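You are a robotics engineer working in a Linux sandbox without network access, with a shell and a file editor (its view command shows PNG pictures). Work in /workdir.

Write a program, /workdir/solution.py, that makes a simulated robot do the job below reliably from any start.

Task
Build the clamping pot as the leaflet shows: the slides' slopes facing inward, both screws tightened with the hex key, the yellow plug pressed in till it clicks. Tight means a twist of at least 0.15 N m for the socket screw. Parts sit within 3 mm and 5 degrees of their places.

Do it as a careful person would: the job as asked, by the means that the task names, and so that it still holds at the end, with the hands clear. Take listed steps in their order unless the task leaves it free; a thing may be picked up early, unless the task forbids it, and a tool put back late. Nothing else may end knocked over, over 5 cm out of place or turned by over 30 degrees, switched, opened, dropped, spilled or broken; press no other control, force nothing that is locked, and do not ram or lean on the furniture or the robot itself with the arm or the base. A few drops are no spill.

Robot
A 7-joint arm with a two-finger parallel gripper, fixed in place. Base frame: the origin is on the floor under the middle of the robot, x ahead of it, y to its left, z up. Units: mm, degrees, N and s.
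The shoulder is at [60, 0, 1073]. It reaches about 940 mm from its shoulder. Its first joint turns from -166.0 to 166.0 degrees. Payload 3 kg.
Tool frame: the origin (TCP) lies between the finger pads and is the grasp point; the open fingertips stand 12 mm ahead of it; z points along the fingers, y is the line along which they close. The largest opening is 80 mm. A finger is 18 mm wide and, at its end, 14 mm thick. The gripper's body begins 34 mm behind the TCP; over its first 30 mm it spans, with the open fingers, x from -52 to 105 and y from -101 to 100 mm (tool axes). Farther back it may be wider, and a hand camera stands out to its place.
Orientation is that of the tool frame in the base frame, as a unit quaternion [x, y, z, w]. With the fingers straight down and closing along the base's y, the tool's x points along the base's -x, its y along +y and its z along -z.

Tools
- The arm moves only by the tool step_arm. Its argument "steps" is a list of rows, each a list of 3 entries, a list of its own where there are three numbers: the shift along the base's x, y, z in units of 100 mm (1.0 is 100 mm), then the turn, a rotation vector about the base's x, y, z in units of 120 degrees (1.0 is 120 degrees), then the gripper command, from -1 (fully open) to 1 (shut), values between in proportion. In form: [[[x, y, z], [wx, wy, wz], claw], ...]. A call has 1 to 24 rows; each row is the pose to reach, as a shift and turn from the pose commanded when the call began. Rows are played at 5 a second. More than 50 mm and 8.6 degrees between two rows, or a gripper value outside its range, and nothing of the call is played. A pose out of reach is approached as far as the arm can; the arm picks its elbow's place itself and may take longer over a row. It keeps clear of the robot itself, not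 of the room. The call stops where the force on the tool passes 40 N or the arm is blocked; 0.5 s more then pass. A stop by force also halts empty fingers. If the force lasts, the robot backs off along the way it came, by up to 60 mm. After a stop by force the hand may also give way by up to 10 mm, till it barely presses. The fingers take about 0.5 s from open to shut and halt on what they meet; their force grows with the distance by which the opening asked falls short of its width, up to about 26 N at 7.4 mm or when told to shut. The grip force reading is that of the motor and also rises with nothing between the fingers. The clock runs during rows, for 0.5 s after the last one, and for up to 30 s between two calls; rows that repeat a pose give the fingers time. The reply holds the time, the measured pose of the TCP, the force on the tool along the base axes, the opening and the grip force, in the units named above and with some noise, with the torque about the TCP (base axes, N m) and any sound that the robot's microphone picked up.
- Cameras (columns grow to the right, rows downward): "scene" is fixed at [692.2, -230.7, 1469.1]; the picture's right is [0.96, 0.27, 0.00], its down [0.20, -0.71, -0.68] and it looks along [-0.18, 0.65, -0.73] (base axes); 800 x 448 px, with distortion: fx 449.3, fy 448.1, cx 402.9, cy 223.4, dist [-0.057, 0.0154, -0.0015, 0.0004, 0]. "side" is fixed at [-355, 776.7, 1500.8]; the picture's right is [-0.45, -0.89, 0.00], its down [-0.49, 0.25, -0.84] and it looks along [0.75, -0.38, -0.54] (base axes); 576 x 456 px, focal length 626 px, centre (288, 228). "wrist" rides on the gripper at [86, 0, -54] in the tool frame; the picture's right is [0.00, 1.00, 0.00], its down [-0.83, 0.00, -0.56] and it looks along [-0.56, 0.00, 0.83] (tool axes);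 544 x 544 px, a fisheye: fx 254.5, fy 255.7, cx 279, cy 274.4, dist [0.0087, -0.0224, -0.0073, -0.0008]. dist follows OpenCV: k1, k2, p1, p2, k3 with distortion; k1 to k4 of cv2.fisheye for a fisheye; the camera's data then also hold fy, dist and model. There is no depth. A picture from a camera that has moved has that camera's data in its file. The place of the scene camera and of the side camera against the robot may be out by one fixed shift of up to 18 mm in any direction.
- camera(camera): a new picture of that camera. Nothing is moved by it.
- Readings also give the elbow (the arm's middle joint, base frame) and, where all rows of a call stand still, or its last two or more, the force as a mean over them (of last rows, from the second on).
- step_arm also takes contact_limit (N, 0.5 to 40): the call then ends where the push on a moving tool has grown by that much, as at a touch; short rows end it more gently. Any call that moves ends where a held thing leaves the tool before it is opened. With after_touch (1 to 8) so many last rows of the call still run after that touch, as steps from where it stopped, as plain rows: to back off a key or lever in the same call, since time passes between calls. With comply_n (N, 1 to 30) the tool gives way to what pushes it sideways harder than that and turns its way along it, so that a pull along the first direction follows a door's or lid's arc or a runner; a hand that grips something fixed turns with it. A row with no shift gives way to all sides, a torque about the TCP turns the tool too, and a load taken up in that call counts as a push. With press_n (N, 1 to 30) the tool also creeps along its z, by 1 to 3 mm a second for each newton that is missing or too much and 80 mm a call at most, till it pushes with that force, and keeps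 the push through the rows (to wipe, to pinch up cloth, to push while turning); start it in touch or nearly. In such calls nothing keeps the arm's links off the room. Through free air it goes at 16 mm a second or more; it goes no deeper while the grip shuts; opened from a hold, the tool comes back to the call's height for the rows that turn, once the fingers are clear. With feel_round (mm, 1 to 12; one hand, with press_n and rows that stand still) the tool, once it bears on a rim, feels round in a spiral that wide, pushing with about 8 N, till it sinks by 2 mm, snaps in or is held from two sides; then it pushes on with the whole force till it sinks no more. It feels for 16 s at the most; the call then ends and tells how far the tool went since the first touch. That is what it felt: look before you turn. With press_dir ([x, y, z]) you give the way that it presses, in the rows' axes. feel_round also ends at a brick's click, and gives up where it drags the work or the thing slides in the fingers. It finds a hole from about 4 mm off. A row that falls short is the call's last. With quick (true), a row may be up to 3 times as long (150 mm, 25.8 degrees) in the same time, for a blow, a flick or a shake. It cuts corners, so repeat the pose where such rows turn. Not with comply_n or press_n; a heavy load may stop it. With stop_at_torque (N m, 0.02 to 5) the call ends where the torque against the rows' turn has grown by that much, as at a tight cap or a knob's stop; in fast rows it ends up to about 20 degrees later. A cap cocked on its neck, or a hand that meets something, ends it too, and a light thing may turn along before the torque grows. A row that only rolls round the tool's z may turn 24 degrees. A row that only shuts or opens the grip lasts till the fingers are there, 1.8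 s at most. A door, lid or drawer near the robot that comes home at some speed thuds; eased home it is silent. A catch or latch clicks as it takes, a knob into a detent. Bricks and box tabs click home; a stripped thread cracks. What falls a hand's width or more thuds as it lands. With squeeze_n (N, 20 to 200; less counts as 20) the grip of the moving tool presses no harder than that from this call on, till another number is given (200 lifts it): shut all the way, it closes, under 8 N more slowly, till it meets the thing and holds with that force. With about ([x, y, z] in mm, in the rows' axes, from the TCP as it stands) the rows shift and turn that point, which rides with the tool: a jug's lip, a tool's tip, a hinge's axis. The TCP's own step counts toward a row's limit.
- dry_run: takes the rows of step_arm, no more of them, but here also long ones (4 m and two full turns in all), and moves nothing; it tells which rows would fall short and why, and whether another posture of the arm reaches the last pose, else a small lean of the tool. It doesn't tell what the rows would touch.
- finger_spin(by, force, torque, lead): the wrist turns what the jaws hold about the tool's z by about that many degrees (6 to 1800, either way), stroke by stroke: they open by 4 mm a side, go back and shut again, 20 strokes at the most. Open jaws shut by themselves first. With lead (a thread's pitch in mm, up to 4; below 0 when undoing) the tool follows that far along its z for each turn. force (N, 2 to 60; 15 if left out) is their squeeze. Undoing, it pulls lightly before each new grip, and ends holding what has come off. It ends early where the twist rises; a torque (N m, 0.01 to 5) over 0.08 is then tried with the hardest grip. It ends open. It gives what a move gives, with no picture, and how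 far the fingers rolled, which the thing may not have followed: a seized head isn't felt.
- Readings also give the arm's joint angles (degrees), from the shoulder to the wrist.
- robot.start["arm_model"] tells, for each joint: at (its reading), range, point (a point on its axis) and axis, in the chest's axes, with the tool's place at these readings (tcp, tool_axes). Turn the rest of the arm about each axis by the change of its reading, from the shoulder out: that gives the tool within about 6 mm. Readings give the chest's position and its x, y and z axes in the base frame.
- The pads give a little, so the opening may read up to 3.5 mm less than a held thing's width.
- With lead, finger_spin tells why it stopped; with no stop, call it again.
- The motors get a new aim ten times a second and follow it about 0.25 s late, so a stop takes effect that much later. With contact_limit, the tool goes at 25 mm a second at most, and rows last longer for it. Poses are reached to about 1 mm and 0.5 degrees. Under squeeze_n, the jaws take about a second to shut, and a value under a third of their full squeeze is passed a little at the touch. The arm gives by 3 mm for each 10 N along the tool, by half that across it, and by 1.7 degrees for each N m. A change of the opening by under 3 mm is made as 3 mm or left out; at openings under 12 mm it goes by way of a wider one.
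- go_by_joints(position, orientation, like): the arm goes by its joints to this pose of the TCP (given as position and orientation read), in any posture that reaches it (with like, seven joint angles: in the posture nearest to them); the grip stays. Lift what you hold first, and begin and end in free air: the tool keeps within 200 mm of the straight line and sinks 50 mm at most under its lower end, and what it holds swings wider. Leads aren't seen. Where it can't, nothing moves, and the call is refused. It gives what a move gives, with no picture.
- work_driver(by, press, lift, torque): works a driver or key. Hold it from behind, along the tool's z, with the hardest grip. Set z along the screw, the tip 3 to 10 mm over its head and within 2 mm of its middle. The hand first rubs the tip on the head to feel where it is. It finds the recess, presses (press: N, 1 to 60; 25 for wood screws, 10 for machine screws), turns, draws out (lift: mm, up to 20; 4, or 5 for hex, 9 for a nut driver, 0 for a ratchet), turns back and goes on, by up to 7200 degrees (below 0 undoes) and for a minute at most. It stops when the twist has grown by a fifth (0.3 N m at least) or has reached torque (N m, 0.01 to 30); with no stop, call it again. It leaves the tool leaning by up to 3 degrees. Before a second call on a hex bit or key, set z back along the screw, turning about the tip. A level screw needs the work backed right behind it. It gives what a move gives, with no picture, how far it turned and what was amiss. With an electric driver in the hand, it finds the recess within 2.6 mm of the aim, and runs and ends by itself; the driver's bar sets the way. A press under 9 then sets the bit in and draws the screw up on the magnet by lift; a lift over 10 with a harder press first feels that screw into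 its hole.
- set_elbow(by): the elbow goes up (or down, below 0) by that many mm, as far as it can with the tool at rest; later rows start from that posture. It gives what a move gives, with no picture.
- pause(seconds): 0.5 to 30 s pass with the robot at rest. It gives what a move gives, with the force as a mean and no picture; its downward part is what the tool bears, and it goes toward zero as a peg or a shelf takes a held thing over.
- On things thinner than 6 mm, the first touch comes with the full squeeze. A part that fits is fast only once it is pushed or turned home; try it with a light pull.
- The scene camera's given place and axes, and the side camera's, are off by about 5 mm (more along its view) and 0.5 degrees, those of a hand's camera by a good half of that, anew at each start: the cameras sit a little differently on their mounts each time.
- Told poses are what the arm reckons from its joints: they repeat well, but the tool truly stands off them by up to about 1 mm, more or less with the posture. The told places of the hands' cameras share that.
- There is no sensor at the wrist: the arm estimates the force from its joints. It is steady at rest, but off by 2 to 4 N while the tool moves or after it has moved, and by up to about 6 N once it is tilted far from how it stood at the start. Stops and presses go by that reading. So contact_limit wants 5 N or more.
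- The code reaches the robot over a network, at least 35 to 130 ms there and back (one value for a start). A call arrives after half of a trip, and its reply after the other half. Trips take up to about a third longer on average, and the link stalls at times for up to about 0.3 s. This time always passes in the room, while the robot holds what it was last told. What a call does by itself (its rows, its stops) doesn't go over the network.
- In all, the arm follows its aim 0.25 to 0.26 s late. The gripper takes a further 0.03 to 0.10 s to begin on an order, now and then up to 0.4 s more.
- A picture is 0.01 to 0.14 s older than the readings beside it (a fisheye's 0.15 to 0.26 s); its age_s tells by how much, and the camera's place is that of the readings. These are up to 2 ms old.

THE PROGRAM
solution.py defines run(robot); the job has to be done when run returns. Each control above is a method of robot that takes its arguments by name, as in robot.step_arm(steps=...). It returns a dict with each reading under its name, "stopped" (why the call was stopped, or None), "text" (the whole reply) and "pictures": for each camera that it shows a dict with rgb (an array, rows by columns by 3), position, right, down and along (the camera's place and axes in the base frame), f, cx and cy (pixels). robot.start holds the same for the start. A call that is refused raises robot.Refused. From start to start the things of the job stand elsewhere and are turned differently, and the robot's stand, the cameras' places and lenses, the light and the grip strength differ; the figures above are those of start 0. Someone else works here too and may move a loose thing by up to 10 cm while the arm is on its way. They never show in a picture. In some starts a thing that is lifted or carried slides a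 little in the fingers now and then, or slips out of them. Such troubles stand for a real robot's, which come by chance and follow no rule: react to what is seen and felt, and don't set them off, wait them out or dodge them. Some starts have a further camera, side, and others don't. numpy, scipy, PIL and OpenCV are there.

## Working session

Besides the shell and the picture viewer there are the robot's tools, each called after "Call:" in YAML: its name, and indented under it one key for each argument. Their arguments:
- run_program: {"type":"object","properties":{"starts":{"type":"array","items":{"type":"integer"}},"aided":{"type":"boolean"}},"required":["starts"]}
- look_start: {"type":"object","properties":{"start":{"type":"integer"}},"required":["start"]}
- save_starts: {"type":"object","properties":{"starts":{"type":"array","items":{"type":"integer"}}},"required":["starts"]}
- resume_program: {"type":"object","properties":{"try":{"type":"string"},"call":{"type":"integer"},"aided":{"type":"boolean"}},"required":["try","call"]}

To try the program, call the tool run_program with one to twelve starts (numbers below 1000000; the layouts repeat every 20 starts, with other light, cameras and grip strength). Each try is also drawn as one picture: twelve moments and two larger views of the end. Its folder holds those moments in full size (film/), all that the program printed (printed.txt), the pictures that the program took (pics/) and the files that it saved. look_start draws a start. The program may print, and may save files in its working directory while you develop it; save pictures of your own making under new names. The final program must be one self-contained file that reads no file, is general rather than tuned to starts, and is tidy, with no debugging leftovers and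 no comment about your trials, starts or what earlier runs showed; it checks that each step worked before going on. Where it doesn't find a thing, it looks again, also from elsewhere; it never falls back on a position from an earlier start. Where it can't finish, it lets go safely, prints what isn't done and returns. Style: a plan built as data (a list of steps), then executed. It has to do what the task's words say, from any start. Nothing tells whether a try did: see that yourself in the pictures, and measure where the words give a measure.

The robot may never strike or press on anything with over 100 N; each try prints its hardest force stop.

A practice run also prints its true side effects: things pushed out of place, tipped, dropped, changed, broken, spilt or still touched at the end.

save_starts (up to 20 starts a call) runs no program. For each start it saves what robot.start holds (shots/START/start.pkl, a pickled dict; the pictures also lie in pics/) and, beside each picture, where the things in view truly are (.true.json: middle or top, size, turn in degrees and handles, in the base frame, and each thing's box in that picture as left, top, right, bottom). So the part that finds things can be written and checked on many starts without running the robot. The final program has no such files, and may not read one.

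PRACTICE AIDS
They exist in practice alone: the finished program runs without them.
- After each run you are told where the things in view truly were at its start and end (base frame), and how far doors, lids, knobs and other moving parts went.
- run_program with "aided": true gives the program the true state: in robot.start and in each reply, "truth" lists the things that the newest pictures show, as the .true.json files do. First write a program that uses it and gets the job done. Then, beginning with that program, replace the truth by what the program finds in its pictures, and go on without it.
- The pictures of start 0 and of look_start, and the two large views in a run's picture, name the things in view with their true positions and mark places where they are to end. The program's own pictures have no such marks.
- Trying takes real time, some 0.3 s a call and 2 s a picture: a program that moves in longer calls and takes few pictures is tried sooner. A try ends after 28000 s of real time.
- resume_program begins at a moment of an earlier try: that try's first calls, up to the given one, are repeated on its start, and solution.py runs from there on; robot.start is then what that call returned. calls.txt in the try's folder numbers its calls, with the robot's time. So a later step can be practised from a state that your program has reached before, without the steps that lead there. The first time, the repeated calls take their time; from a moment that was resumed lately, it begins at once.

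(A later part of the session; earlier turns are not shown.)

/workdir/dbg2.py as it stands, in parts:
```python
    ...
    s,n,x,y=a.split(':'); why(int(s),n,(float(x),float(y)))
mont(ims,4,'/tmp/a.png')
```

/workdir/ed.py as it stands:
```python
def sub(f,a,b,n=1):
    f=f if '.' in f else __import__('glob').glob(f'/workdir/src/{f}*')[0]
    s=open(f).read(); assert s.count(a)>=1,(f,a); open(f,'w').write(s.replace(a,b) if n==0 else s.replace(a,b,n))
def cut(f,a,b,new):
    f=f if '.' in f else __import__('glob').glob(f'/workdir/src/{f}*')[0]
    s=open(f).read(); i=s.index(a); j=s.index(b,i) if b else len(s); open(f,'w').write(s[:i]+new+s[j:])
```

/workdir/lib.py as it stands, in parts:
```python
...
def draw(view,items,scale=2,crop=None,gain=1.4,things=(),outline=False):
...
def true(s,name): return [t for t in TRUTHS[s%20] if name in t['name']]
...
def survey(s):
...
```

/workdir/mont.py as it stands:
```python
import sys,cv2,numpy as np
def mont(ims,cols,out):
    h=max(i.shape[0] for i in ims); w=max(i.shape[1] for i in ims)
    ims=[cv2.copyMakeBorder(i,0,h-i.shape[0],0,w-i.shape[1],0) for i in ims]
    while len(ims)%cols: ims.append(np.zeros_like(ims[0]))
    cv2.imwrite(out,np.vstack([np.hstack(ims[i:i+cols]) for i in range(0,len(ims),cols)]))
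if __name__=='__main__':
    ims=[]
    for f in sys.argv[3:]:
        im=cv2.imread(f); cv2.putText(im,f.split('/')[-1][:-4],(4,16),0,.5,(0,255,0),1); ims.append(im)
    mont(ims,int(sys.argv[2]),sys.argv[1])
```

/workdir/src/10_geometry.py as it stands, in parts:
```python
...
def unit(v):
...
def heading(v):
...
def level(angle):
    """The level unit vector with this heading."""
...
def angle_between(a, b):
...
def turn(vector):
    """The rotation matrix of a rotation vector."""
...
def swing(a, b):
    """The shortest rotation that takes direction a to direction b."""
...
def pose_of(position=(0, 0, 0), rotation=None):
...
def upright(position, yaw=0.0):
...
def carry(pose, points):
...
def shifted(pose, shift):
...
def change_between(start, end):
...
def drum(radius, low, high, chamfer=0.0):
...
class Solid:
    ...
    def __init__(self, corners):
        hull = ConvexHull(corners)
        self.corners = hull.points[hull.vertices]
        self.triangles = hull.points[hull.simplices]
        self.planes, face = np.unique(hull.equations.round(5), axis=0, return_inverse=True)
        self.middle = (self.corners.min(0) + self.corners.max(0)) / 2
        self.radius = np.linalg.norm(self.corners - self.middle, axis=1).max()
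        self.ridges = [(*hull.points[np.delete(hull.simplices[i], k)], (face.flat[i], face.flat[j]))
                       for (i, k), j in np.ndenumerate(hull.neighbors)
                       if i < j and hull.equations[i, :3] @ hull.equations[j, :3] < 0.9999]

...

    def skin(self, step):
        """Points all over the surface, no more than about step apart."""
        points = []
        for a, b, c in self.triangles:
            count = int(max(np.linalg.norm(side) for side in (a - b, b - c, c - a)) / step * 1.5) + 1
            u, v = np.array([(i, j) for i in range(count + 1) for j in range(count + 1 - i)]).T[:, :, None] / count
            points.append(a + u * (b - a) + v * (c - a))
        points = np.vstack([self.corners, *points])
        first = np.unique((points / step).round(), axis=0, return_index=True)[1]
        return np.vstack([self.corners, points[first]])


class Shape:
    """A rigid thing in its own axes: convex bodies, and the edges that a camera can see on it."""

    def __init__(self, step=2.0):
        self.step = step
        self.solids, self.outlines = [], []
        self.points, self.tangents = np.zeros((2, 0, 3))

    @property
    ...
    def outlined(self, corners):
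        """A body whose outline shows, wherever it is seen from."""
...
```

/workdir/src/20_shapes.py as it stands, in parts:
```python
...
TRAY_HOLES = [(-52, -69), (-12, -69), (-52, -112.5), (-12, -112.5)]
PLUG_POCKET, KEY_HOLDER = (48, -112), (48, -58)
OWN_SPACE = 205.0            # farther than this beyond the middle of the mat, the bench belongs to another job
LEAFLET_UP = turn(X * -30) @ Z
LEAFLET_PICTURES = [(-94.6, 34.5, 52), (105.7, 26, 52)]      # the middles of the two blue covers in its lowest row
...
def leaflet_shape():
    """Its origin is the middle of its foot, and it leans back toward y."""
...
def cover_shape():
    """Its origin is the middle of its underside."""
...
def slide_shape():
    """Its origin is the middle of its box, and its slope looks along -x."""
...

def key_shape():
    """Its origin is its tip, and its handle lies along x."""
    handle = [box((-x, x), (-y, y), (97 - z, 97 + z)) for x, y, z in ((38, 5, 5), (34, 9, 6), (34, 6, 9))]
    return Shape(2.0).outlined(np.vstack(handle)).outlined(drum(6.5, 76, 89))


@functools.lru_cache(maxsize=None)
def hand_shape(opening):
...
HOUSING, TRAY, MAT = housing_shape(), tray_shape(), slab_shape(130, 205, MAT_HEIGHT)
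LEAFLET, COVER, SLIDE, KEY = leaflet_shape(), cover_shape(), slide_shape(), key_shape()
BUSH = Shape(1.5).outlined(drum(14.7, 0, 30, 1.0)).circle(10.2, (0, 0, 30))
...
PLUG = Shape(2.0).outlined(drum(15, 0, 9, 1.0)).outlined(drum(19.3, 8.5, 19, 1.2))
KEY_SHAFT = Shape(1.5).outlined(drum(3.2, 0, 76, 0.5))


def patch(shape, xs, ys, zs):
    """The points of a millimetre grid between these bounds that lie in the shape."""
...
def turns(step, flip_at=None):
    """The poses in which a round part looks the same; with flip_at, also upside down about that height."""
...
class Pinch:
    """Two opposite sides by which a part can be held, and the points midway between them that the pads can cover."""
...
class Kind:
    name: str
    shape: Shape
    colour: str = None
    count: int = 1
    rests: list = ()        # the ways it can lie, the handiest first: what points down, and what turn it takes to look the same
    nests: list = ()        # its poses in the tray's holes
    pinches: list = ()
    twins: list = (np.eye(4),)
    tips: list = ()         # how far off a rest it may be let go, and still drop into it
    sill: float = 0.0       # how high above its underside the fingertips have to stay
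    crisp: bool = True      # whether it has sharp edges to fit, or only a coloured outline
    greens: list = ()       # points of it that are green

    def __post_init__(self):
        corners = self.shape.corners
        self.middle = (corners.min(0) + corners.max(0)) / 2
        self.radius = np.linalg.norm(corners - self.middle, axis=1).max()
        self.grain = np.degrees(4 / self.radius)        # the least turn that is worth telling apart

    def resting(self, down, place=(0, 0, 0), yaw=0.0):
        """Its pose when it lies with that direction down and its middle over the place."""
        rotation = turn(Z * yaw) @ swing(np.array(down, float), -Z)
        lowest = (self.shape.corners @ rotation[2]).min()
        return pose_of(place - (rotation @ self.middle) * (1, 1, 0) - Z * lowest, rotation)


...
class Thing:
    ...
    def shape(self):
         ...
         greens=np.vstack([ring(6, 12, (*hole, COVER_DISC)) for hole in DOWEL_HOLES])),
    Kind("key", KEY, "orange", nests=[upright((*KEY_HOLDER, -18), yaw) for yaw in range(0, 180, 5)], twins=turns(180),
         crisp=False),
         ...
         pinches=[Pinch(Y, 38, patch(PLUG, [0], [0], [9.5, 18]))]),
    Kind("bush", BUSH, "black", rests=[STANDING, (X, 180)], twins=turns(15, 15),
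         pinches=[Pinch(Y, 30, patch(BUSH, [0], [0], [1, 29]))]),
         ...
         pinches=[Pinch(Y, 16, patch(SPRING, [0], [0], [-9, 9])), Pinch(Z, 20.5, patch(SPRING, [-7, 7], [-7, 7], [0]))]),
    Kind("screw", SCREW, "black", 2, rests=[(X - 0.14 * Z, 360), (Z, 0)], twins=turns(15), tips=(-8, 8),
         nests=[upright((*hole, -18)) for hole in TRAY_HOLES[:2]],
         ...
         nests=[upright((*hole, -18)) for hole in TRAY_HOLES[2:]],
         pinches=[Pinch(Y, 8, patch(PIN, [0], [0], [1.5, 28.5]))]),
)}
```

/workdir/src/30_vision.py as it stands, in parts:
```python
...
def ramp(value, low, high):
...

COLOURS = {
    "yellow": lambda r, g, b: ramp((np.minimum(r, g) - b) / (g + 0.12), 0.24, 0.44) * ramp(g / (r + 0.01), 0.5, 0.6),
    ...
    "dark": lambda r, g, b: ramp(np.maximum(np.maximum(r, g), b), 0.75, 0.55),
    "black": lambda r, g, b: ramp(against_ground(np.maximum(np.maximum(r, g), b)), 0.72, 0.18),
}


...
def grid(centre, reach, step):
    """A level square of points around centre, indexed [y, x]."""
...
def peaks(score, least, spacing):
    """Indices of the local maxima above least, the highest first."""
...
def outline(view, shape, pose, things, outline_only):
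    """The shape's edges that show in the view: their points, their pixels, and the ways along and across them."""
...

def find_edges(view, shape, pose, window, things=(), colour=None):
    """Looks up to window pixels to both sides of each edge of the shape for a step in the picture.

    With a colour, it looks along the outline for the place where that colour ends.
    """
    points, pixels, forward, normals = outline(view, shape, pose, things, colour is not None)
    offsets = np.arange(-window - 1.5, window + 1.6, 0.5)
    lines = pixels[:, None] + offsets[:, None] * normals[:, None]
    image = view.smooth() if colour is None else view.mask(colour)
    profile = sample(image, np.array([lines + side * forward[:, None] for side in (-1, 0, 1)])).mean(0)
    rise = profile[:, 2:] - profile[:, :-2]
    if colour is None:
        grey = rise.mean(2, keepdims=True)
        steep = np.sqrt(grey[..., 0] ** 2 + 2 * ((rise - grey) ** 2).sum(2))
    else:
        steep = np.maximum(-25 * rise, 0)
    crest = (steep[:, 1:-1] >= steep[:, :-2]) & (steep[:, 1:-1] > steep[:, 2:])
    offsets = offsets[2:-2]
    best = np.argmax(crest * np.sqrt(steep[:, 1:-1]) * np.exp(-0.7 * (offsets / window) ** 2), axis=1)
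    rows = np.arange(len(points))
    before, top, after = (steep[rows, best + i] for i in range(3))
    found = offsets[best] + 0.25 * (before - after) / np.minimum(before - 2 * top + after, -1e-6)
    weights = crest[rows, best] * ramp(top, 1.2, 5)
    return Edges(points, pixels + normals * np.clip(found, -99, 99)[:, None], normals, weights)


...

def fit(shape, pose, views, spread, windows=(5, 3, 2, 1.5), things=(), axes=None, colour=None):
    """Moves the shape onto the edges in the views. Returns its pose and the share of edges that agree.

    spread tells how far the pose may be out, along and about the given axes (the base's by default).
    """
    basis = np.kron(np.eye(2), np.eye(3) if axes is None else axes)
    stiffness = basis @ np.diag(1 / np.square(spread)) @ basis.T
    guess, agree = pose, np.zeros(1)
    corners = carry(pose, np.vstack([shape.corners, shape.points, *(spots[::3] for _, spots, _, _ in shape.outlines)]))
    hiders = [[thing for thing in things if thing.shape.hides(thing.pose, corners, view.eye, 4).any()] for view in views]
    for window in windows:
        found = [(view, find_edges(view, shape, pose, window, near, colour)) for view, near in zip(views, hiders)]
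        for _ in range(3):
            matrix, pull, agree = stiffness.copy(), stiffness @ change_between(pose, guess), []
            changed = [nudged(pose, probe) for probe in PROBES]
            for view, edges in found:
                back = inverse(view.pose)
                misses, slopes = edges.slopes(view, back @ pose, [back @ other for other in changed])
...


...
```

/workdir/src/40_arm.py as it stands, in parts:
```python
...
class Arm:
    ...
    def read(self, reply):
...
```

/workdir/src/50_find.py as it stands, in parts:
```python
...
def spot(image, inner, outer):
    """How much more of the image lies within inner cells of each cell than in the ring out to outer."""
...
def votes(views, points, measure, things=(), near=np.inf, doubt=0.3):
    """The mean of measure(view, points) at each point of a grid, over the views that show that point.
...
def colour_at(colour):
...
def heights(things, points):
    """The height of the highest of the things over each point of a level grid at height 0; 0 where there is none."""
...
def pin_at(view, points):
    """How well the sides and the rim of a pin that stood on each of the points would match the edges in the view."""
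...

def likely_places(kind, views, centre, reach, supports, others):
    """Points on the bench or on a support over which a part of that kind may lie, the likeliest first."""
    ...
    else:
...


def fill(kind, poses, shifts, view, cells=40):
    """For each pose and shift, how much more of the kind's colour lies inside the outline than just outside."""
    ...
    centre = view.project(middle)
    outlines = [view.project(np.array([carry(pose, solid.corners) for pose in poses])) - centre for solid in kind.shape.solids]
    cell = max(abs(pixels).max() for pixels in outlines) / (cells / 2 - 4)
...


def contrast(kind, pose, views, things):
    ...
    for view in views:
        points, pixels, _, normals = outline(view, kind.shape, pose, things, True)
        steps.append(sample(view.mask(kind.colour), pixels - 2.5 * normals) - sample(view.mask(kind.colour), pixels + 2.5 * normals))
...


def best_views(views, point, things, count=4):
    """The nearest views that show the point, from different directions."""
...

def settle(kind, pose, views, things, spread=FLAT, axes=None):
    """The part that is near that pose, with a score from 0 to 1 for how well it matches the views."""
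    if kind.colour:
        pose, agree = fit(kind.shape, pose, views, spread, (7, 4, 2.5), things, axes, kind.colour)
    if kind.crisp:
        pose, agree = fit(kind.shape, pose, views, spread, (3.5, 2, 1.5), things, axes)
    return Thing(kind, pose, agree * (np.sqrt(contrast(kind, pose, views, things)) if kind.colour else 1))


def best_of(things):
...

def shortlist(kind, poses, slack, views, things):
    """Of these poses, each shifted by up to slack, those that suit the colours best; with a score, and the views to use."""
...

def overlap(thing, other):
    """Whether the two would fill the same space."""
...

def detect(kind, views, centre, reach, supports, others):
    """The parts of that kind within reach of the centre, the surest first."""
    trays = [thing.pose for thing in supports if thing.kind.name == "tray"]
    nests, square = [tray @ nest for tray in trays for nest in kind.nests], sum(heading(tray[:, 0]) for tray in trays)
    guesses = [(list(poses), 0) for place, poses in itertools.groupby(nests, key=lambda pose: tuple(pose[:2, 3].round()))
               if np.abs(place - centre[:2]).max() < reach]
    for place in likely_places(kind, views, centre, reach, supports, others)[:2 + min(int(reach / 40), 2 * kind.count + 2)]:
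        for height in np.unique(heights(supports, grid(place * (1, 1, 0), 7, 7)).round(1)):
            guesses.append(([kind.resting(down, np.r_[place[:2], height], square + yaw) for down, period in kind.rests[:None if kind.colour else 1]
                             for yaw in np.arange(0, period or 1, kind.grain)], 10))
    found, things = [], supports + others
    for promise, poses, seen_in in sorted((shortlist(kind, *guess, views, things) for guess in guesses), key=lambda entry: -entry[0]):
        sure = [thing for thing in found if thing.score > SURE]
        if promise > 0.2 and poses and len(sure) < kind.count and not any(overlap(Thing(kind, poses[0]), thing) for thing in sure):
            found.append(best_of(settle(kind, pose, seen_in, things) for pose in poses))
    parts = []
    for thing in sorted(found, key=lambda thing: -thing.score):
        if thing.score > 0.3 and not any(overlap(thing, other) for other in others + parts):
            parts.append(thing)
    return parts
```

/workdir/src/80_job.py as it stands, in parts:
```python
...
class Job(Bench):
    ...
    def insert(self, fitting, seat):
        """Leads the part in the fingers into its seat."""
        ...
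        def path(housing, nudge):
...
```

```bash
cd /workdir && sed -n '/Done: put the pins/,$p' runs/019_start60/printed.txt | grep -v "see_load\|  load\|elbow" | cut -c1-210 | head -90; cat evaldet.py evalplan.py
```

```text
Done: put the pins into the green holes.
[778 #135] confirm cover [762.3, 317.7, 779.7] (0, '0.80', [-0.1, 0.1, 0.2], 'lean 0', [-0.2, -0.8, 0.0])
[778 #135] move -0/-0 -> -0/0 w 54 66.0 cost 0.6  ways 1
[783 #136]    take cover 0.75 [0.5, -0.3, 0.0] [0.0, -0.0, 0.0]
[791 #136] took w 52.2 52.2 [-0.4, 0.0, 0.3]
[794 #136]   held cover true-believed(tool) [0.5, -0.9, -1.0] tilt 0 0 w 52.2
[794 #137]    see_pot 0.89 [-0.3, -0.1, 0.1, -0.0, 0.0, -0.0]
[799 #137] let go at [-0.3, 0.5, 0.8] F [-0.2, 0.9, 0.0]
[811 #140]    see_pot 0.79 [-0.1, 0.4, 0.7, -0.0, -0.1, -0.1]
[811 #140]    inspect cover 0.78 [-0.1, -0.0, 0.0] [0.0, -0.0, -0.0]
Done: put the cover on the pins.
[826 #143] confirm screw [657.5, 229.4, 762.3] (0, '0.68', [0.3, 0.5, -0.2], 'lean 1', [0.2, -0.8, 0.8])
[847 #147] confirm screw [626.6, 144.4, 745.0] (0, '0.47', [-0.7, -0.1, -0.1], 'lean 83', [0.2, -1.3, 0.2])
[847 #147] move 0/-7 -> 0/0 w 33 39.0 cost 3.0 stage ways 1
[857 #148]    take screw 0.39 [-0.4, -0.1, 0.0] [-0.0, 0.0, 1.0]
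[862 #148]   STOP stopped in row 22: the force on the tool changed by as much as was asked; t |  F [1.8, -0.1, 3.0] w 38.9 at [209.8, -216.6, -26.5]
[866 #148] took w 32.2 32.2 [-0.6, 0.0, 1.1]
[872 #148] let go at [-42.6, -129.7, -36.9] F [0.6, 0.9, 2.5]
[885 #151] confirm screw [500.2, 364.2, 745.0] (0, '0.74', [-1.3, 1.4, -0.6], 'lean 82', [0.1, -0.7, 0.6])
[885 #151] move -32/-0 -> 50/-0 w 13 25.0 cost 5.3  ways 1
[891 #152]    take screw 0.71 [-0.4, -0.2, 0.3] [0.0, -0.0, 0.0]
[899 #152] took w 11.8 11.8 [0.0, 0.0, -0.2]
[906 #152]   held screw true-believed(tool) [0.2, 0.3, -1.4] tilt 1 0 w 11.8
[906 #153]    see_pot 0.79 [0.5, -0.0, 1.1, -0.1, -0.1, 0.2]
[911 #153] let go at [-31.6, 32.9, 4.3] F [0.6, 1.9, 1.9]
[929 #156]    see_pot 0.75 [0.1, 0.2, 0.4, 0.0, -0.1, 0.0]
[929 #156]    inspect screw 0.59 [0.7, 0.2, 0.1] [1.0, -2.0, -1.0]
[944 #159] confirm screw [657.8, 229.8, 762.2] (0, '0.68', [0.2, 0.1, 0.0], 'lean 1', [0.0, -0.9, 0.8])
[1035 #181] survey ['leaflet', 'tray', 'mat', 'other job'] key0:38 plu0:75 scr0:60
Trying again: no screw could be taken.
[1057 #184] confirm screw [657.5, 229.8, 762.6] (0, '0.62', [0.0, -0.3, -0.5], 'lean 0', [0.4, -0.6, 1.0])
[1057 #184] move -10/-0 -> -10/-0 w 13 25.0 cost 0.7  ways 1
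[1065 #185]    take screw 0.65 [-0.6, 0.2, 0.1] [0.0, 0.0, 0.0]
[1072 #185] took w 12.2 12.2 [0.1, 0.0, -0.3]
[1076 #185]   held screw true-believed(tool) [1.4, -0.2, -1.2] tilt 1 0 w 12.2
[1076 #186]    see_pot 0.82 [0.1, 0.2, 0.8, -0.0, -0.0, 0.0]
[1081 #186] let go at [32.4, -32.0, 3.6] F [0.7, 0.9, 2.2]
[1095 #189]    see_pot 0.78 [-0.3, 0.4, 0.4, 0.0, -0.1, -0.1]
[1095 #189]    inspect screw 0.62 [0.1, -0.0, 0.4] [1.0, 1.0, 1.0]
Done: put the screws into their holes.
[1105 #192] confirm key [707.9, 193.0, 836.8] (0, '0.59', [0.5, 0.5, -0.4], 'lean 1', None)
[1105 #192] move 0/0 -> 0/0 w 18.5 40 cost 0.0  ways 1
[1110 #193]    take key 0.45 [0.5, -0.1, 0.0] [-0.0, -0.0, -1.0]
[1120 #193] took w 17.8 17.8 [0.5, 0.0, -0.0]
[1123 #194]    key_over 0.44 [-0.1, -1.0, 0.1, -0.8, -0.1, 0.0]
[1123 #194]    see_pot 0.79 [0.4, 0.2, 0.6, -0.0, -0.0, 0.1]
[1186 #194]   STOP  | turned: 341.0 F [0.9, 0.5, 1.5] w 17.8 at [31.1, -32.0, 32.3]
[1193 #195]    key_over 0.39 [-0.1, -0.6, 0.1, -0.2, -0.1, 0.0]
[1193 #195]    see_pot 0.83 [0.1, 0.1, 0.6, -0.0, -0.0, -0.0]
[1221 #195]   STOP the bit has found no recess | turned: 91.0 stopped: the bit has found no recess F [0.4, -0.1, 3.0] w 17.8 at [31.4, -33.4, 29.6]
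[1228 #196]    key_over 0.46 [0.5, 1.2, 0.1, 0.4, -0.9, -0.0]
[1228 #196]    see_pot 0.80 [0.2, 0.2, 0.7, -0.0, -0.0, 0.0]
[1277 #196]   STOP  | turned: 564.0 F [0.9, 0.7, 2.2] w 17.8 at [32.3, -34.8, 31.3]
[1284 #197]    key_over 0.44 [0.1, 0.3, 0.1, 0.0, -0.3, -0.0]
[1284 #197]    see_pot 0.80 [0.4, 0.2, 0.4, -0.0, -0.0, 0.1]
[1317 #197]   STOP the twist has grown | turned: 129.0 F [-0.5, 0.4, 0.7] w 17.8 at [33.8, -32.2, 21.2]
[1323 #198]    key_over 0.42 [-0.1, -0.5, 0.0, -0.1, 0.8, 0.0]
[1323 #198]    see_pot 0.88 [0.3, 0.3, 0.6, 0.0, -0.0, -0.0]
[1387 #198]   STOP  | turned: 382.0 F [1.0, 0.4, 1.5] w 17.8 at [-32.1, 31.9, 31.9]
[1393 #199]    key_over 0.43 [-0.2, -0.4, 0.1, -0.4, -0.0, -0.0]
[1393 #199]    see_pot 0.89 [0.4, -0.0, 0.5, 0.0, -0.1, -0.1]
[1446 #199]   STOP  | turned: 484.0 F [0.5, 0.8, 1.1] w 17.8 at [-31.9, 30.8, 32.9]
[1452 #200]    key_over 0.38 [-0.0, -0.5, 0.1, -0.2, -0.1, 0.0]
[1452 #200]    see_pot 0.88 [0.7, 0.1, 0.5, 0.0, -0.1, 0.1]
[1511 #200]   STOP  | turned: 292.0 F [1.1, -1.8, 1.4] w 17.8 at [-31.2, 31.7, 27.3]
[1517 #201]    key_over 0.49 [-0.1, -0.7, -0.0, 0.6, 0.1, 0.0]
[1517 #201]    see_pot 0.85 [0.5, -0.0, 0.6, 0.0, -0.1, 0.1]
[1548 #201]   STOP the twist has grown | turned: 153.0 F [1.7, 0.4, 3.7] w 17.8 at [-32.6, 34.1, 21.6]
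Done: tighten both screws with the hex key.
[1560 #201] let go at [237.5, -120.5, -37.1] F [3.6, -0.2, 2.2]
Done: put the key back.
[1574 #204] confirm plug [669.1, 85.5, 748.5] (0, '0.78', [-0.3, 0.5, -0.1], 'lean 1', [0.2, -1.0, 0.6])
[1574 #204] move -1/0 -> -0/0 w 38 50.0 cost 0.4  ways 1
[1582 #205]    take plug 0.83 [0.2, -0.2, -0.0] [-0.0, -0.0, -0.0]
[1590 #205] took w 36.6 36.6 [0.3, 0.0, 0.9]
[1593 #205]   held plug true-believed(tool) [0.5, -1.1, -1.4] tilt 0 0 w 36.6
[1593 #206]    see_pot 0.68 [0.2, 0.3, 0.8, 0.0, -0.0, -0.4]
[1597 #206] let go at [-0.8, -0.1, 28.5] F [2.6, 0.4, 2.0]
[1610 #209]    see_pot 0.76 [0.1, 0.6, 0.7, -0.0, -0.1, -0.1]
[1610 #209]    inspect plug 0.73 [0.5, 0.4, -1.4] [-1.0, 0.0, -2.0]
Done: put the plug into the cover.
[1621 #209]   STOP  | heard: snap F [-6.6, -6.3, 24.1] w 15.9 at [0.0, 1.1, 56.6]
Done: press the plug in till it clicks.
Done: take the hand away.
[1624 #209] END cpu 76 wall 2238
exec(open('/workdir/dims.py').read())
from multiprocessing import Pool
cv2.setNumThreads(1)
names=sys.argv[2].split(',') if len(sys.argv)>2 else ['cover','key','plug','bush','slide','spring','screw','pin']
S=[int(x) for x in sys.argv[1].split(',')] if sys.argv[1]!='all' else range(20)
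def one(s):
    V,F=survey(s); sup=list(F.values()); others=[]; lines=[]; t0=time.time()
    for n in names:
        k=KINDS[n]
        f=detect(k,V,F['housing'].pose[:3,3],400,sup,others); T=true(s,n if n!='key' else 'hex')[:k.count]
        out=[]; hit=set()
        for sc,th in [(t.score,t) for t in f[:k.count+1]]:
            e=[np.array(t['centre'])-th.middle for t in T]
            if e:
                i=np.argmin([np.linalg.norm(x) for x in e]); dd=np.linalg.norm(e[i][:2])
                tilt=angle_between(th.pose[:3,2],Z); tt=T[i]['tilt']
                if dd<8: hit.add(i)
                if n in('pin','bush','spring'): tilt,tt=min(tilt,180-tilt),min(tt,180-tt)
                ye=wrap(heading(th.pose[:,0])-T[i]['yaw'],180 if n=='cover' else 360)
                out.append(f"{sc*100:.0f}"+('' if dd<2.2 else f":{dd:.0f}" if dd<8 else 'X')+(f"(t{tilt:.0f}/{tt})" if dd<8 and abs(tilt-tt)>8 else '')+(f"(y{ye:.0f})" if n in('slide','cover') and dd<8 and tt==0 and abs(ye)>4 else ''))
            else: out.append(f"{sc*100:.0f}")
        lines.append(n[:3]+' '+' '.join(out)+' MISS'*(len(T)-len(hit)))
        others+=f[:k.count]
    return f'{s} {time.time()-t0:.0f}s '+' | '.join(lines)
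with Pool(2) as p:
    for l in p.imap(one,S): print(l)
exec(open('/workdir/dims.py').read())
import os
from multiprocessing import Pool
cv2.setNumThreads(1)
def stock(s):
    f=f'/workdir/cache/stock{s}.pkl'
    if not os.path.exists(f):
        V,F=survey(s); sup=list(F.values()); others=[]
        for n in ['cover','key','plug','bush','slide','spring','screw']:
            found=detect(KINDS[n],V,F['housing'].pose[:3,3],400,sup,others)
            T=true(s,n)
            others+=[t for t in found if not T or n=='key' or min(np.linalg.norm(np.array(u['centre'])-t.middle) for u in T)<8][:KINDS[n].count]
        for t in true(s,'pin'): others.append(Thing(KINDS['pin'],upright(np.array(t['centre'])-15*Z,heading(F['tray'].pose[:,0]))))
        pickle.dump(({k:t.pose for k,t in F.items()},[(t.kind.name,t.pose) for t in others]),open(f,'wb'))
    F,L=pickle.load(open(f,'rb'))
    return {k:Thing(KINDS[k],p) for k,p in F.items()},[Thing(KINDS[n],p) for n,p in L]
FIT={s[2].kind.name:s[2] for s in PLAN if len(s)>2}
SEATS={n:[shifted(p,f.lead[-1][1]*Z) for p in f.seats] for n,f in FIT.items()}
def desc(m):
    a,b=m.tool,m.goal@inverse(m.held)
    t=lambda p:np.degrees(np.arcsin(p[2,0]))
    return f"{t(a):.0f}/{t(b):.0f}"+('w%d'%m.width if m.width in(22,33) else '')+('s%.0f'%((m.opening-m.width)%6*4) if (m.opening-m.width)%6>.1 else '')+('n' if m.opening-m.width<8 else '')+('A' if len(m.way)>1 else '')
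def one(s):
    F,L=stock(s); H=F['housing'].pose; fitted=[]; out=[]; t0=time.time()
    for n,seats in SEATS.items():
        k=KINDS[n]; free=[H@p for p in seats]; o=[]
        for part in sorted([t for t in L if t.kind is k],key=lambda t:-t.rest if n!='screw' else t.pose[2,2]):
            L.remove(part); P=Planner([*F.values(),*fitted,*L]); txt=''
            places=P.free_places(H)
            for hop in range(5):
                m=next(P.choices(part,free,FIT[n].most_lean,places),None)
                if not m: txt+='FAIL'+str(part.rest)+str(carry(inverse(H),part.middle).round()); break
                if m.settled is None:
                    txt+=desc(m); g=min(free,key=lambda g:np.linalg.norm(carry(g,k.middle)-carry(m.goal,k.middle))); free=[x for x in free if x is not g]; fitted.append(Thing(k,g)); break
                new=Thing(k,m.settled); txt+=f'r{part.rest}>{new.rest}:'+desc(m)+' '; part=new
            else: txt+='LOOP'
            o.append(txt)
        o=[x for x in o if x.replace('-','').replace('1/','0/')!='0/0']
        if any(x!='0/0' and x!='-0/0' and x!='0/-0' and x!='-0/-0' for x in o): out.append(n[:3]+' '+', '.join(o))
    return f'{s} {time.time()-t0:.0f}s '+' | '.join(out).replace('-0','0')
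if __name__=='__main__':
  os.makedirs('/workdir/cache',exist_ok=True)
  S=[int(x) for x in sys.argv[1].split(',')] if sys.argv[1]!='all' else range(20)
  with Pool(2) as p:
    for l in p.imap(one,S): print(l,flush=True)
```

```bash
cd /workdir
cp -r src /tmp/src_ctx4 && cat > /tmp/e.py <<'E'
import sys; sys.path.insert(0,'/workdir')
from ed import *
# ---- geometry
cut('10','    def skin(self, step):','class Shape:','\n')
sub('10','        self.triangles = hull.points[hull.simplices]\n','')
# ---- shapes
cut('20','def key_shape():','@functools.lru_cache','''def handle_shape():
    """The orange part of the key. The origin is the key's tip, and the handle lies along x."""
    handle = [box((-x, x), (-y, y), (KEY_GRIP - z, KEY_GRIP + z)) for x, y, z in ((38, 5, 5), (34, 9, 6), (34, 6, 9))]
    return Shape(2.0).outlined(np.vstack(handle)).outlined(drum(6.5, 76, 89))


''')
sub('20','PLUG_POCKET, KEY_HOLDER = (48, -112), (48, -58)\n','PLUG_POCKET, KEY_HOLDER = (48, -112), (48, -58)\nKEY_GRIP = 97.0              # from the key\'s tip to the middle of its handle\n')
sub('20','LEAFLET, COVER, SLIDE, KEY = leaflet_shape(), cover_shape(), slide_shape(), key_shape()','LEAFLET, COVER, SLIDE, HANDLE = leaflet_shape(), cover_shape(), slide_shape(), handle_shape()\nKEY = handle_shape().outlined(drum(3.2, 0, 76.5, 0.5))')
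sub('20','KEY_SHAFT = Shape(1.5).outlined(drum(3.2, 0, 76, 0.5))\n','')
sub('20','''    greens: list = ()       # points of it that are green

    def __post_init__(self):
        corners = self.shape.corners
''','''    greens: list = ()       # points of it that are green
    painted: Shape = None   # the part of it that has the colour, if that is not the whole

    def __post_init__(self):
        self.painted = self.painted or self.shape
        corners = self.painted.corners
''')
cut('20','    Kind("key", KEY','    Kind("bush"','''    Kind("key", KEY, "orange", rests=[(Y - 0.06 * Z, 360)], twins=turns(180), painted=HANDLE,
         nests=[upright((*KEY_HOLDER, -18), yaw) for yaw in range(0, 180, 5)],
         pinches=[Pinch(X, 6.5, patch(KEY, [0], [0], [45, 70]))]),
    Kind("plug", PLUG, "yellow", rests=[STANDING, (X, 360), (Z, 0)], twins=turns(15), tips=(-12, 12), crisp=False,
         nests=[upright((*PLUG_POCKET, -7))], pinches=[Pinch(Y, 38, patch(PLUG, [0], [0], [9.5, 18]))]),
''')
sub('20','rests=[(X - 0.14 * Z, 360), (Z, 0)]','rests=[(X - 0.14 * Z, 360), (Z, 0), STANDING]')
sub('20','pinches=[Pinch(Y, 8, patch(PIN, [0], [0], [1.5, 28.5]))]),','pinches=[Pinch(Y, 8, patch(PIN, [0], [0], [1.5, 28.5])), Pinch(Z, 30, patch(PIN, [-2, 2], [-2, 2], [15]))]),')
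# ---- vision
sub('30','''COLOURS = {''','''def above_ground(light):
    """By what share small bright things are brighter than what is around them."""
    light = cv2.GaussianBlur(light, (0, 0), 1.0)
    return (light - cv2.morphologyEx(light, cv2.MORPH_OPEN, cv2.getStructuringElement(cv2.MORPH_ELLIPSE, (19, 19)))) / (light + 0.3)


COLOURS = {''')
sub('30','''0.72, 0.18),
''','''0.72, 0.18),
    "shiny": lambda r, g, b: ramp(above_ground(b), 0.04, 0.2) * ramp(np.minimum(r, g) / (b + 0.01), 0.6, 0.8),
''')
# ---- find
cut('50','def likely_places(','def fill(','''def streaks(shine, step, yaw):
    """How much each cell of a level grid looks like the middle of the streak of light on a pin that lies along yaw."""
    def mean_at(ahead, aside):
        cells = abs(grid(np.zeros(3), 30, step) @ turn(Z * yaw) - (ahead, aside, 0))
        kernel = (cells[..., 0] < 5) & (cells[..., 1] < 2.5)
        return cv2.filter2D(shine, -1, (kernel / kernel.sum()).astype(np.float32))

    around = [mean_at(*offset) for offset in ((-24, 0), (24, 0), (0, -9), (0, 9))]
    return np.min([mean_at(ahead, 0) for ahead in (-9, 0, 9)], axis=0) - np.max(around, axis=0)


def pin_guesses(kind, views, points, free, step, things, square):
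    """Places where a pin may stand or lie, each with its rest and heading; the likeliest of each sort first."""
    edges = votes(views, points + 22 * Z, lambda view, at: pin_at(view, at - 22 * Z), things, 280, 5)
    shine = votes(views, points + 6 * Z, colour_at("shiny"), things, 340)
    yaws = range(0, 180, 12)
    lying = np.array([streaks(shine, step, yaw) for yaw in yaws])
    yield [(points[index], [(-Z, square)]) for index in peaks((edges + spot(edges, 1, 4)) * free, 0.4, 12 / step)]
    yield [(points[index], [(X, yaws[lying[:, index[0], index[1]].argmax()])]) for index in peaks(lying.max(0) * free, 0.2, 12 / step)]


def colour_guesses(kind, views, points, free, step, things, square):
    """Places where there is a spot of the kind's colour, the likeliest first, each with all rests and headings."""
    flat = kind.resting(kind.rests[0][0])
    seen = votes(views, points + Z * carry(flat, kind.middle)[2], colour_at(kind.colour), things, 340)
    size = np.sqrt(np.prod(np.ptp(carry(flat, kind.painted.corners), axis=0)[:2])) / 2
    ways = [(down, square + yaw) for down, period in kind.rests for yaw in np.arange(0, period or 1, kind.grain)]
    score = spot(seen, size / step, (1.3 * size + 6) / step)
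    yield [(points[index], ways) for index in peaks(score * free, 0.1, 0.8 * kind.radius / step)]


def guesses(kind, views, centre, reach, supports, others):
    """Groups of poses that a part of that kind may have, each with the shifts by which they may be out."""
    trays = [thing.pose for thing in supports if thing.kind.name == "tray"]
    nests, square = [tray @ nest for tray in trays for nest in kind.nests], sum(heading(tray[:, 0]) for tray in trays)
    for place, poses in itertools.groupby(nests, key=lambda pose: tuple(pose[:2, 3].round())):
        if np.abs(place - centre[:2]).max() < reach:
            yield list(poses), np.zeros((1, 3))
    step = 4 if kind.radius > 22 else 2 if kind.colour else 1.5
    points = grid(np.r_[centre[:2], 0], reach, step)
    crowd, points[..., 2] = heights(others, points), heights(supports, points)
    search = colour_guesses if kind.colour else pin_guesses
    for ranking in search(kind, views, points, crowd <= points[..., 2], step, supports + others, square):
        for place, ways in ranking[:2 + min(int(reach / 40), 2 * kind.count + 2)]:
            for height in np.unique(heights(supports, grid(place * (1, 1, 0), 7, 7)).round(1)):
                yield [kind.resting(down, np.r_[place[:2], height], yaw) for down, yaw in ways], grid(np.zeros(3), 10, 1.25).reshape(-1, 3)


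''')
sub('50','- centre for solid in kind.shape.solids]','- centre for solid in kind.painted.solids]')
sub('50','outline(view, kind.shape, pose, things, True)','outline(view, kind.painted, pose, things, True)')
sub('50','fit(kind.shape, pose, views, spread, (7, 4, 2.5), things, axes, kind.colour)','fit(kind.painted, pose, views, spread, (7, 4, 2.5), things, kind.colour)')
sub('50','(3.5, 2, 1.5), things, axes)','(3.5, 2, 1.5), things)')
sub('50','spread=FLAT, axes=None):','spread=FLAT):')
sub('30','things=(), axes=None, colour=None):','things=(), colour=None):')
sub('30','''    spread tells how far the pose may be out, along and about the given axes (the base's by default).
    """
    basis = np.kron(np.eye(2), np.eye(3) if axes is None else axes)
    stiffness = basis @ np.diag(1 / np.square(spread)) @ basis.T
''','''    spread tells how far the pose may be out, along and about the base's axes.
    """
    stiffness = np.diag(1 / np.square(spread))
''')
cut('50','def shortlist(','def overlap(','''def shortlist(kind, poses, shifts, views, things, most=10):
    """Of these poses, each with the best of the shifts, those that suit the colours best; with a score, and the views to use."""
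    middle = carry(poses[0], kind.middle)
    views = best_views(views, middle + Z * 0.3 * np.ptp(kind.painted.corners @ poses[0][2, :3]), things)
    if len(views) < 2 or not kind.colour:
        return float(len(views) > 1), poses[:most], views
    scores, chosen = np.mean([fill(kind, poses, shifts, view) for view in views], axis=0), []
    for index in np.argsort(-scores.max(1)):
        if len(chosen) < min(most, 2 + len(poses) // 24) and scores[index].max() >= scores.max() - 0.2 * abs(scores.max()) \\
                and all(np.linalg.norm(change_between(poses[index], other)[3:]) > 1.6 * kind.grain for other in chosen):
            chosen.append(shifted(poses[index], shifts[scores[index].argmax()]))
    return scores.max() + (len(shifts) == 1), chosen, views


''')
cut('50','def detect(',None,'''def detect(kind, views, centre, reach, supports, others):
    """What may be parts of that kind within reach of the centre, the surest first."""
    found, things = [], supports + others
    lists = [shortlist(kind, *guess, views, things) for guess in guesses(kind, views, centre, reach, supports, others)]
    for promise, poses, seen_in in sorted(lists, key=lambda entry: -entry[0]):
        sure = [thing for thing in found if thing.score > SURE]
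        if promise > 0.2 and len(sure) < kind.count and not any(overlap(Thing(kind, poses[0]), thing) for thing in sure):
            found.append(best_of(settle(kind, pose, seen_in, things) for pose in poses))
    parts = []
    for thing in sorted(found, key=lambda thing: -thing.score):
        if thing.score > 0.12 and not any(overlap(thing, other) for other in others + parts):
            parts.append(thing)
    return parts


def attitudes(kind):
    """Rotations that are spread evenly over all the ways in which a part can be turned."""
    step = np.clip(kind.grain, 15, 20)
    axes = [level(137.5 * i) * np.sqrt(1 - z * z) + Z * z for i, z in enumerate(np.linspace(-1, 1, int(41253 / step ** 2)))]
    return [swing(Z, axis) @ turn(Z * spin) for axis in axes for spin in np.arange(0, 360 / len(kind.twins), step)]


def tumbles(part, views, things):
    """Poses near the part's place, at any height and slant, from which it is worth fitting its shape."""
    def at(middle, rotations):
        return [pose_of(middle - rotation @ kind.middle, rotation) for rotation in rotations]

    kind = part.kind
    if not kind.colour:
        tilts = [turn(unit(np.cross(part.pose[:3, 2], Z)) * tilt) @ part.pose[:3, :3] for tilt in (0, -20, 20)]
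        return [pose for up in (0, 4, 8, 12) for pose in at(part.middle + up * Z, tilts)]
    rotations, near = attitudes(kind), np.array([-1, 0, 1]) * kind.radius / 10
    wide = box(*[np.linspace(-10, 10, 9)] * 2, np.linspace(-8, 20, 10)) * max(1, kind.radius / 30)
    rough = shortlist(kind, at(part.middle, rotations[::1 + len(rotations) // 120]), wide, views, things)[1][0]
    return shortlist(kind, at(carry(rough, kind.middle), rotations), box(near, near, near), views, things)[1]


def examine(part, views, things):
    """The part as close views show it: about as it was thought to lie, unless another pose suits them better."""
    kind = part.kind
    rivals = [settle(kind, part.pose, views, things, LEANING)]
    if rivals[0].score < SURE:
        rivals += [settle(kind, pose, views, things, LEANING) for pose in tumbles(part, views, things)]
    rival = settle(kind, best_of(rivals).pose, views, things, LEANING)
    differs = np.linalg.norm(rival.middle - part.middle) > 2 or angle_between(rival.pose[:3, 2], part.pose[:3, 2]) > 5
    return rival if differs and rival.score > part.score + 0.08 else part
''')
E
python /tmp/e.py && cat dims.py | head -20 && sed -i 's/+others\b/+others/' evaldet.py && python - <<'E'
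s=open('/workdir/evaldet.py').read()
s=s.replace("sup=list(F.values()); others=[]","sup=[t for k,t in F.items() if k in('bench','housing','tray','mat')]; others=[t for t in F.values() if t not in sup]")
s=s.replace("""out.append(f"{sc*100:.0f}"+(""","""out.append(f"{sc*100:.0f}"+('r%d'%th.rest if dd>8 else '')+(""")
s=s.replace("        others+=f[:k.count]","        (sup if n=='cover' else others).extend(f[:k.count])")
open('/workdir/evaldet.py','w').write(s)
E
timeout 570 python evaldet.py all
```

```text
exec(open('/workdir/lib.py').read())
def tune(make,params,pose,views,spread,steps=(1,0.5,0.25),free=None,colour=None):
    params=dict(params)
    def sc(p,pose): return fit(make(**p),pose,views,spread,(3,2,1.5),colour=colour)
    pose,_=fit(make(**params),pose,views,spread,(6,5,3,2,1.5),colour=colour); pose,best=sc(params,pose)
    for st in steps:
        for rep in range(2):
            for k in free or params:
                for d in (st,-st):
                    while True:
                        p=dict(params); p[k]+=d; q,a=sc(p,pose)
                        if a>best+1e-3: params,pose,best=p,q,a
                        else: break
    print(params,round(best,3),pose[:3,3],round(heading(pose[:,0]),1)); return params,pose
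def near(V,c,n=6): return sorted([v for v in V if v.shows(c[None])[0] and np.linalg.norm(v.project(c)-v.centre)<230],key=lambda v:np.linalg.norm(v.eye-c))[:n]
def crop(v,items,c,size,n=320):
    r=size*255/np.linalg.norm(v.eye-c); return cv2.resize(draw(v,items,scale=n/2/r,crop=(c,r),gain=1.5),(n,n))
0 22s cov 70 | key 58 | plu 80 | bus 50 16r1X | sli 80 74 73 61(y-4) | spr 80 76 73 69 | scr 69 47 15r0X | pin 72 63 32r0X
1 22s cov 75 | key 84 | plu 95 | bus 52 | sli 75 72 71 66 | spr 80 76 74 72 | scr 67 56 | pin 71 44r1X 40r1X MISS
2 19s cov 79 | key 71 | plu 88 | bus 57 | sli 84 83 79 68 | spr 74 71 71 64 | scr 76 74 | pin 81 78 22r0X
3 26s cov 65 | key 61 | plu 81 | bus 59 16r1X | sli 56 53 52 47 39r2X | spr 66 63 53 53 | scr 65 56 14r0X | pin 63 29r0X 27r1X MISS
4 22s cov 75 | key 63 | plu 80 | bus 48 | sli 79 77 67 64 48r5X | spr 75 71 70 67 | scr 72 66 | pin 65 62 42r0X
5 18s cov 74 | key 71 | plu 85 | bus 65 | sli 80 70 68 67 | spr 69 63 62 62 | scr 66 66 | pin 75 51r1X 45r1X MISS
6 19s cov 81 | key 66 | plu 89 | bus 60 14r1X | sli 76 76 70 69 | spr 76 70 68 66 | scr 71 69 | pin 75 74 32r0X
7 19s cov 76 | key 74 | plu 89 | bus 47 | sli 75 73 73 71 | spr 76 75 73 72 | scr 70 62 | pin 65 63 36r1X
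8 24s cov 76 | key 75 | plu 83 | bus 48 | sli 80 78 69 66 | spr 75 75 72 65 | scr 71 59 21r0X | pin 75 37r0X 36r1X MISS
9 21s cov 77 | key 76 | plu 95 | bus 55 | sli 79 73 68 68 | spr 72 71 71 67 | scr 71 56 18r0X | pin 67 58 42r0X
10 24s cov 75 | key 67 | plu 91 | bus 51 17r1X | sli 72 70(y-4) 68 66 | spr 73 63 62 61 | scr 69 64 12r0X | pin 78 73
11 21s cov 76 | key 79 | plu 81 | bus 50 13r1X | sli 74 73 72 69 | spr 69 69 66 65 | scr 73 69 | pin 76 65 35r0X
12 22s cov 79 | key 58 | plu 92 | bus 60 15r1X | sli 76 70 69 60(y-5) 44r5X | spr 75 74 74 72 | scr 69 52 32r0X | pin 69 59 38r1X
13 19s cov 82 | key 65 | plu 88 | bus 63 | sli 77 76 76 74 | spr 71 70 69 64 | scr 75 63 13r0X | pin 74 71 37r0X
14 22s cov 72 | key 86 | plu 89 | bus 53 | sli 79 78 71 67 | spr 72 71 66 64 | scr 65 61 25r0X | pin 77 73
15 19s cov 81 | key 76 | plu 86 | bus 59 | sli 85 77 76 75 | spr 82 80 79 78 | scr 79 69 | pin 70 69 24r0X
16 22s cov 69 | key 67 | plu 59:3(t0/24) | bus 47 | sli 74 70 68 67 | spr 65 63 63 62 | scr 60 52 26r0X | pin 72r1X 62 40r1X MISS
17 23s cov 65 | key 66 | plu 92 | bus 58 25r1X | sli 69 67 66 62 60r5X | spr 82 81 80 79 | scr 66 60 29r0X | pin 66 56 32r1X
18 21s cov 72 | key 73 | plu 74 | bus 62 | sli 77 72 71 70 | spr 72 68 64 63 | scr 62 54 | pin 72 58 34r0X
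19 18s cov 86 | key 71 | plu 94 | bus 62 12r1X | sli 84 80 78 77 | spr 76 76 74 74 | scr 79 62 14r0X | pin 75 74 21r0X
```

```bash
cd /workdir && cat > /tmp/t.py <<'E'
exec(open('/workdir/lib.py').read())
ims=[]
for s,n in ((1,'pin'),(5,'pin'),(8,'pin'),(16,'pin'),(3,'pin'),(17,'slide')):
    V,F=survey(s); sup=[t for k,t in F.items() if k in('bench','housing','tray','mat')]; others=[t for t in F.values() if t not in sup]
    for m in ['cover','key','plug','bush']: (sup if m=='cover' else others).extend(detect(KINDS[m],V,F['housing'].pose[:3,3],400,sup,others)[:1])
    f=detect(KINDS[n],V,F['housing'].pose[:3,3],400,sup,others); T=true(s,n)
    print(s,len(V),[(t['centre'],t['tilt']) for t in T],[(t.middle.round(),t.rest,round(t.score,2)) for t in f[:5]])
    bad=[t for t in f if min(np.linalg.norm(t.middle-u['centre']) for u in T)>8][:1]
    miss=[np.array(u['centre'],float) for u in T if min(np.linalg.norm(t.middle-u['centre']) for t in f)>8]
    for c,it in [(t.middle,[(t.shape,t.pose)]) for t in bad]+[(c,[]) for c in miss]:
        for v in best_views(V,c+5*Z,sup+others,2):
            im=cv2.resize(draw(v,it,scale=4,crop=(c,36)),(200,200),interpolation=cv2.INTER_AREA); cv2.putText(im,f'{s} {"false" if it else "missed"} {np.linalg.norm(v.eye-c):.0f}',(3,14),0,.5,(0,255,0)); ims.append(im)
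mont(ims,8,'/tmp/a.png')
E
python /tmp/t.py
```

```text
1 17 [([651.0, 329.0, 755.0], 0), ([590.0, 56.0, 755.0], 0)] [(array([651., 329., 754.]), 0, np.float64(0.71)), (array([730., 443., 743.]), 1, np.float64(0.44)), (array([713., 458., 743.]), 1, np.float64(0.4)), (array([590., 163., 760.]), 0, np.float64(0.34)), (array([562., 191., 760.]), 0, np.float64(0.33))]
5 18 [([470.0, 235.0, 755.0], 0), ([559.0, 455.0, 755.0], 0)] [(array([560., 455., 755.]), 0, np.float64(0.75)), (array([169., 891., 741.]), 1, np.float64(0.51)), (array([ 86., 842., 741.]), 1, np.float64(0.45)), (array([ 65., 795., 742.]), 1, np.float64(0.42)), (array([153., 903., 741.]), 1, np.float64(0.36))]
8 17 [([563.0, 332.0, 761.0], 0), ([644.0, 212.0, 755.0], 0)] [(array([564., 332., 762.]), 0, np.float64(0.75)), (array([697., 297., 768.]), 1, np.float64(0.36)), (array([796., 307., 745.]), 1, np.float64(0.34)), (array([190., 860., 753.]), 0, np.float64(0.31)), (array([153., 340., 754.]), 0, np.float64(0.29))]
16 17 [([620.0, 301.0, 755.0], 0), ([553.0, 223.0, 755.0], 0)] [(array([212., 717., 742.]), 1, np.float64(0.72)), (array([621., 300., 756.]), 0, np.float64(0.62)), (array([631., 258., 779.]), 0, np.float64(0.41)), (array([278., 838., 741.]), 1, np.float64(0.4)), (array([298., 823., 741.]), 1, np.float64(0.39))]
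3 16 [([540.0, 227.0, 755.0], 0), ([581.0, 403.0, 755.0], 0)] [(array([580., 403., 754.]), 0, np.float64(0.63)), (array([550., 229., 779.]), 0, np.float64(0.29)), (array([621., 209., 768.]), 1, np.float64(0.27)), (array([554., 268., 761.]), 0, np.float64(0.26)), (array([696., 330., 796.]), 0, np.float64(0.25))]
17 17 [([465.0, 634.0, 760.0], 0), ([369.0, 525.0, 760.0], 0), ([446.0, 601.0, 760.0], 0), ([373.0, 610.0, 751.0], 90)] [(array([369., 525., 759.]), 0, np.float64(0.69)), (array([465., 635., 759.]), 0, np.float64(0.67)), (array([446., 601., 759.]), 0, np.float64(0.66)), (array([374., 609., 750.]), 1, np.float64(0.62)), (array([174., 690., 746.]), 5, np.float64(0.6))]
```

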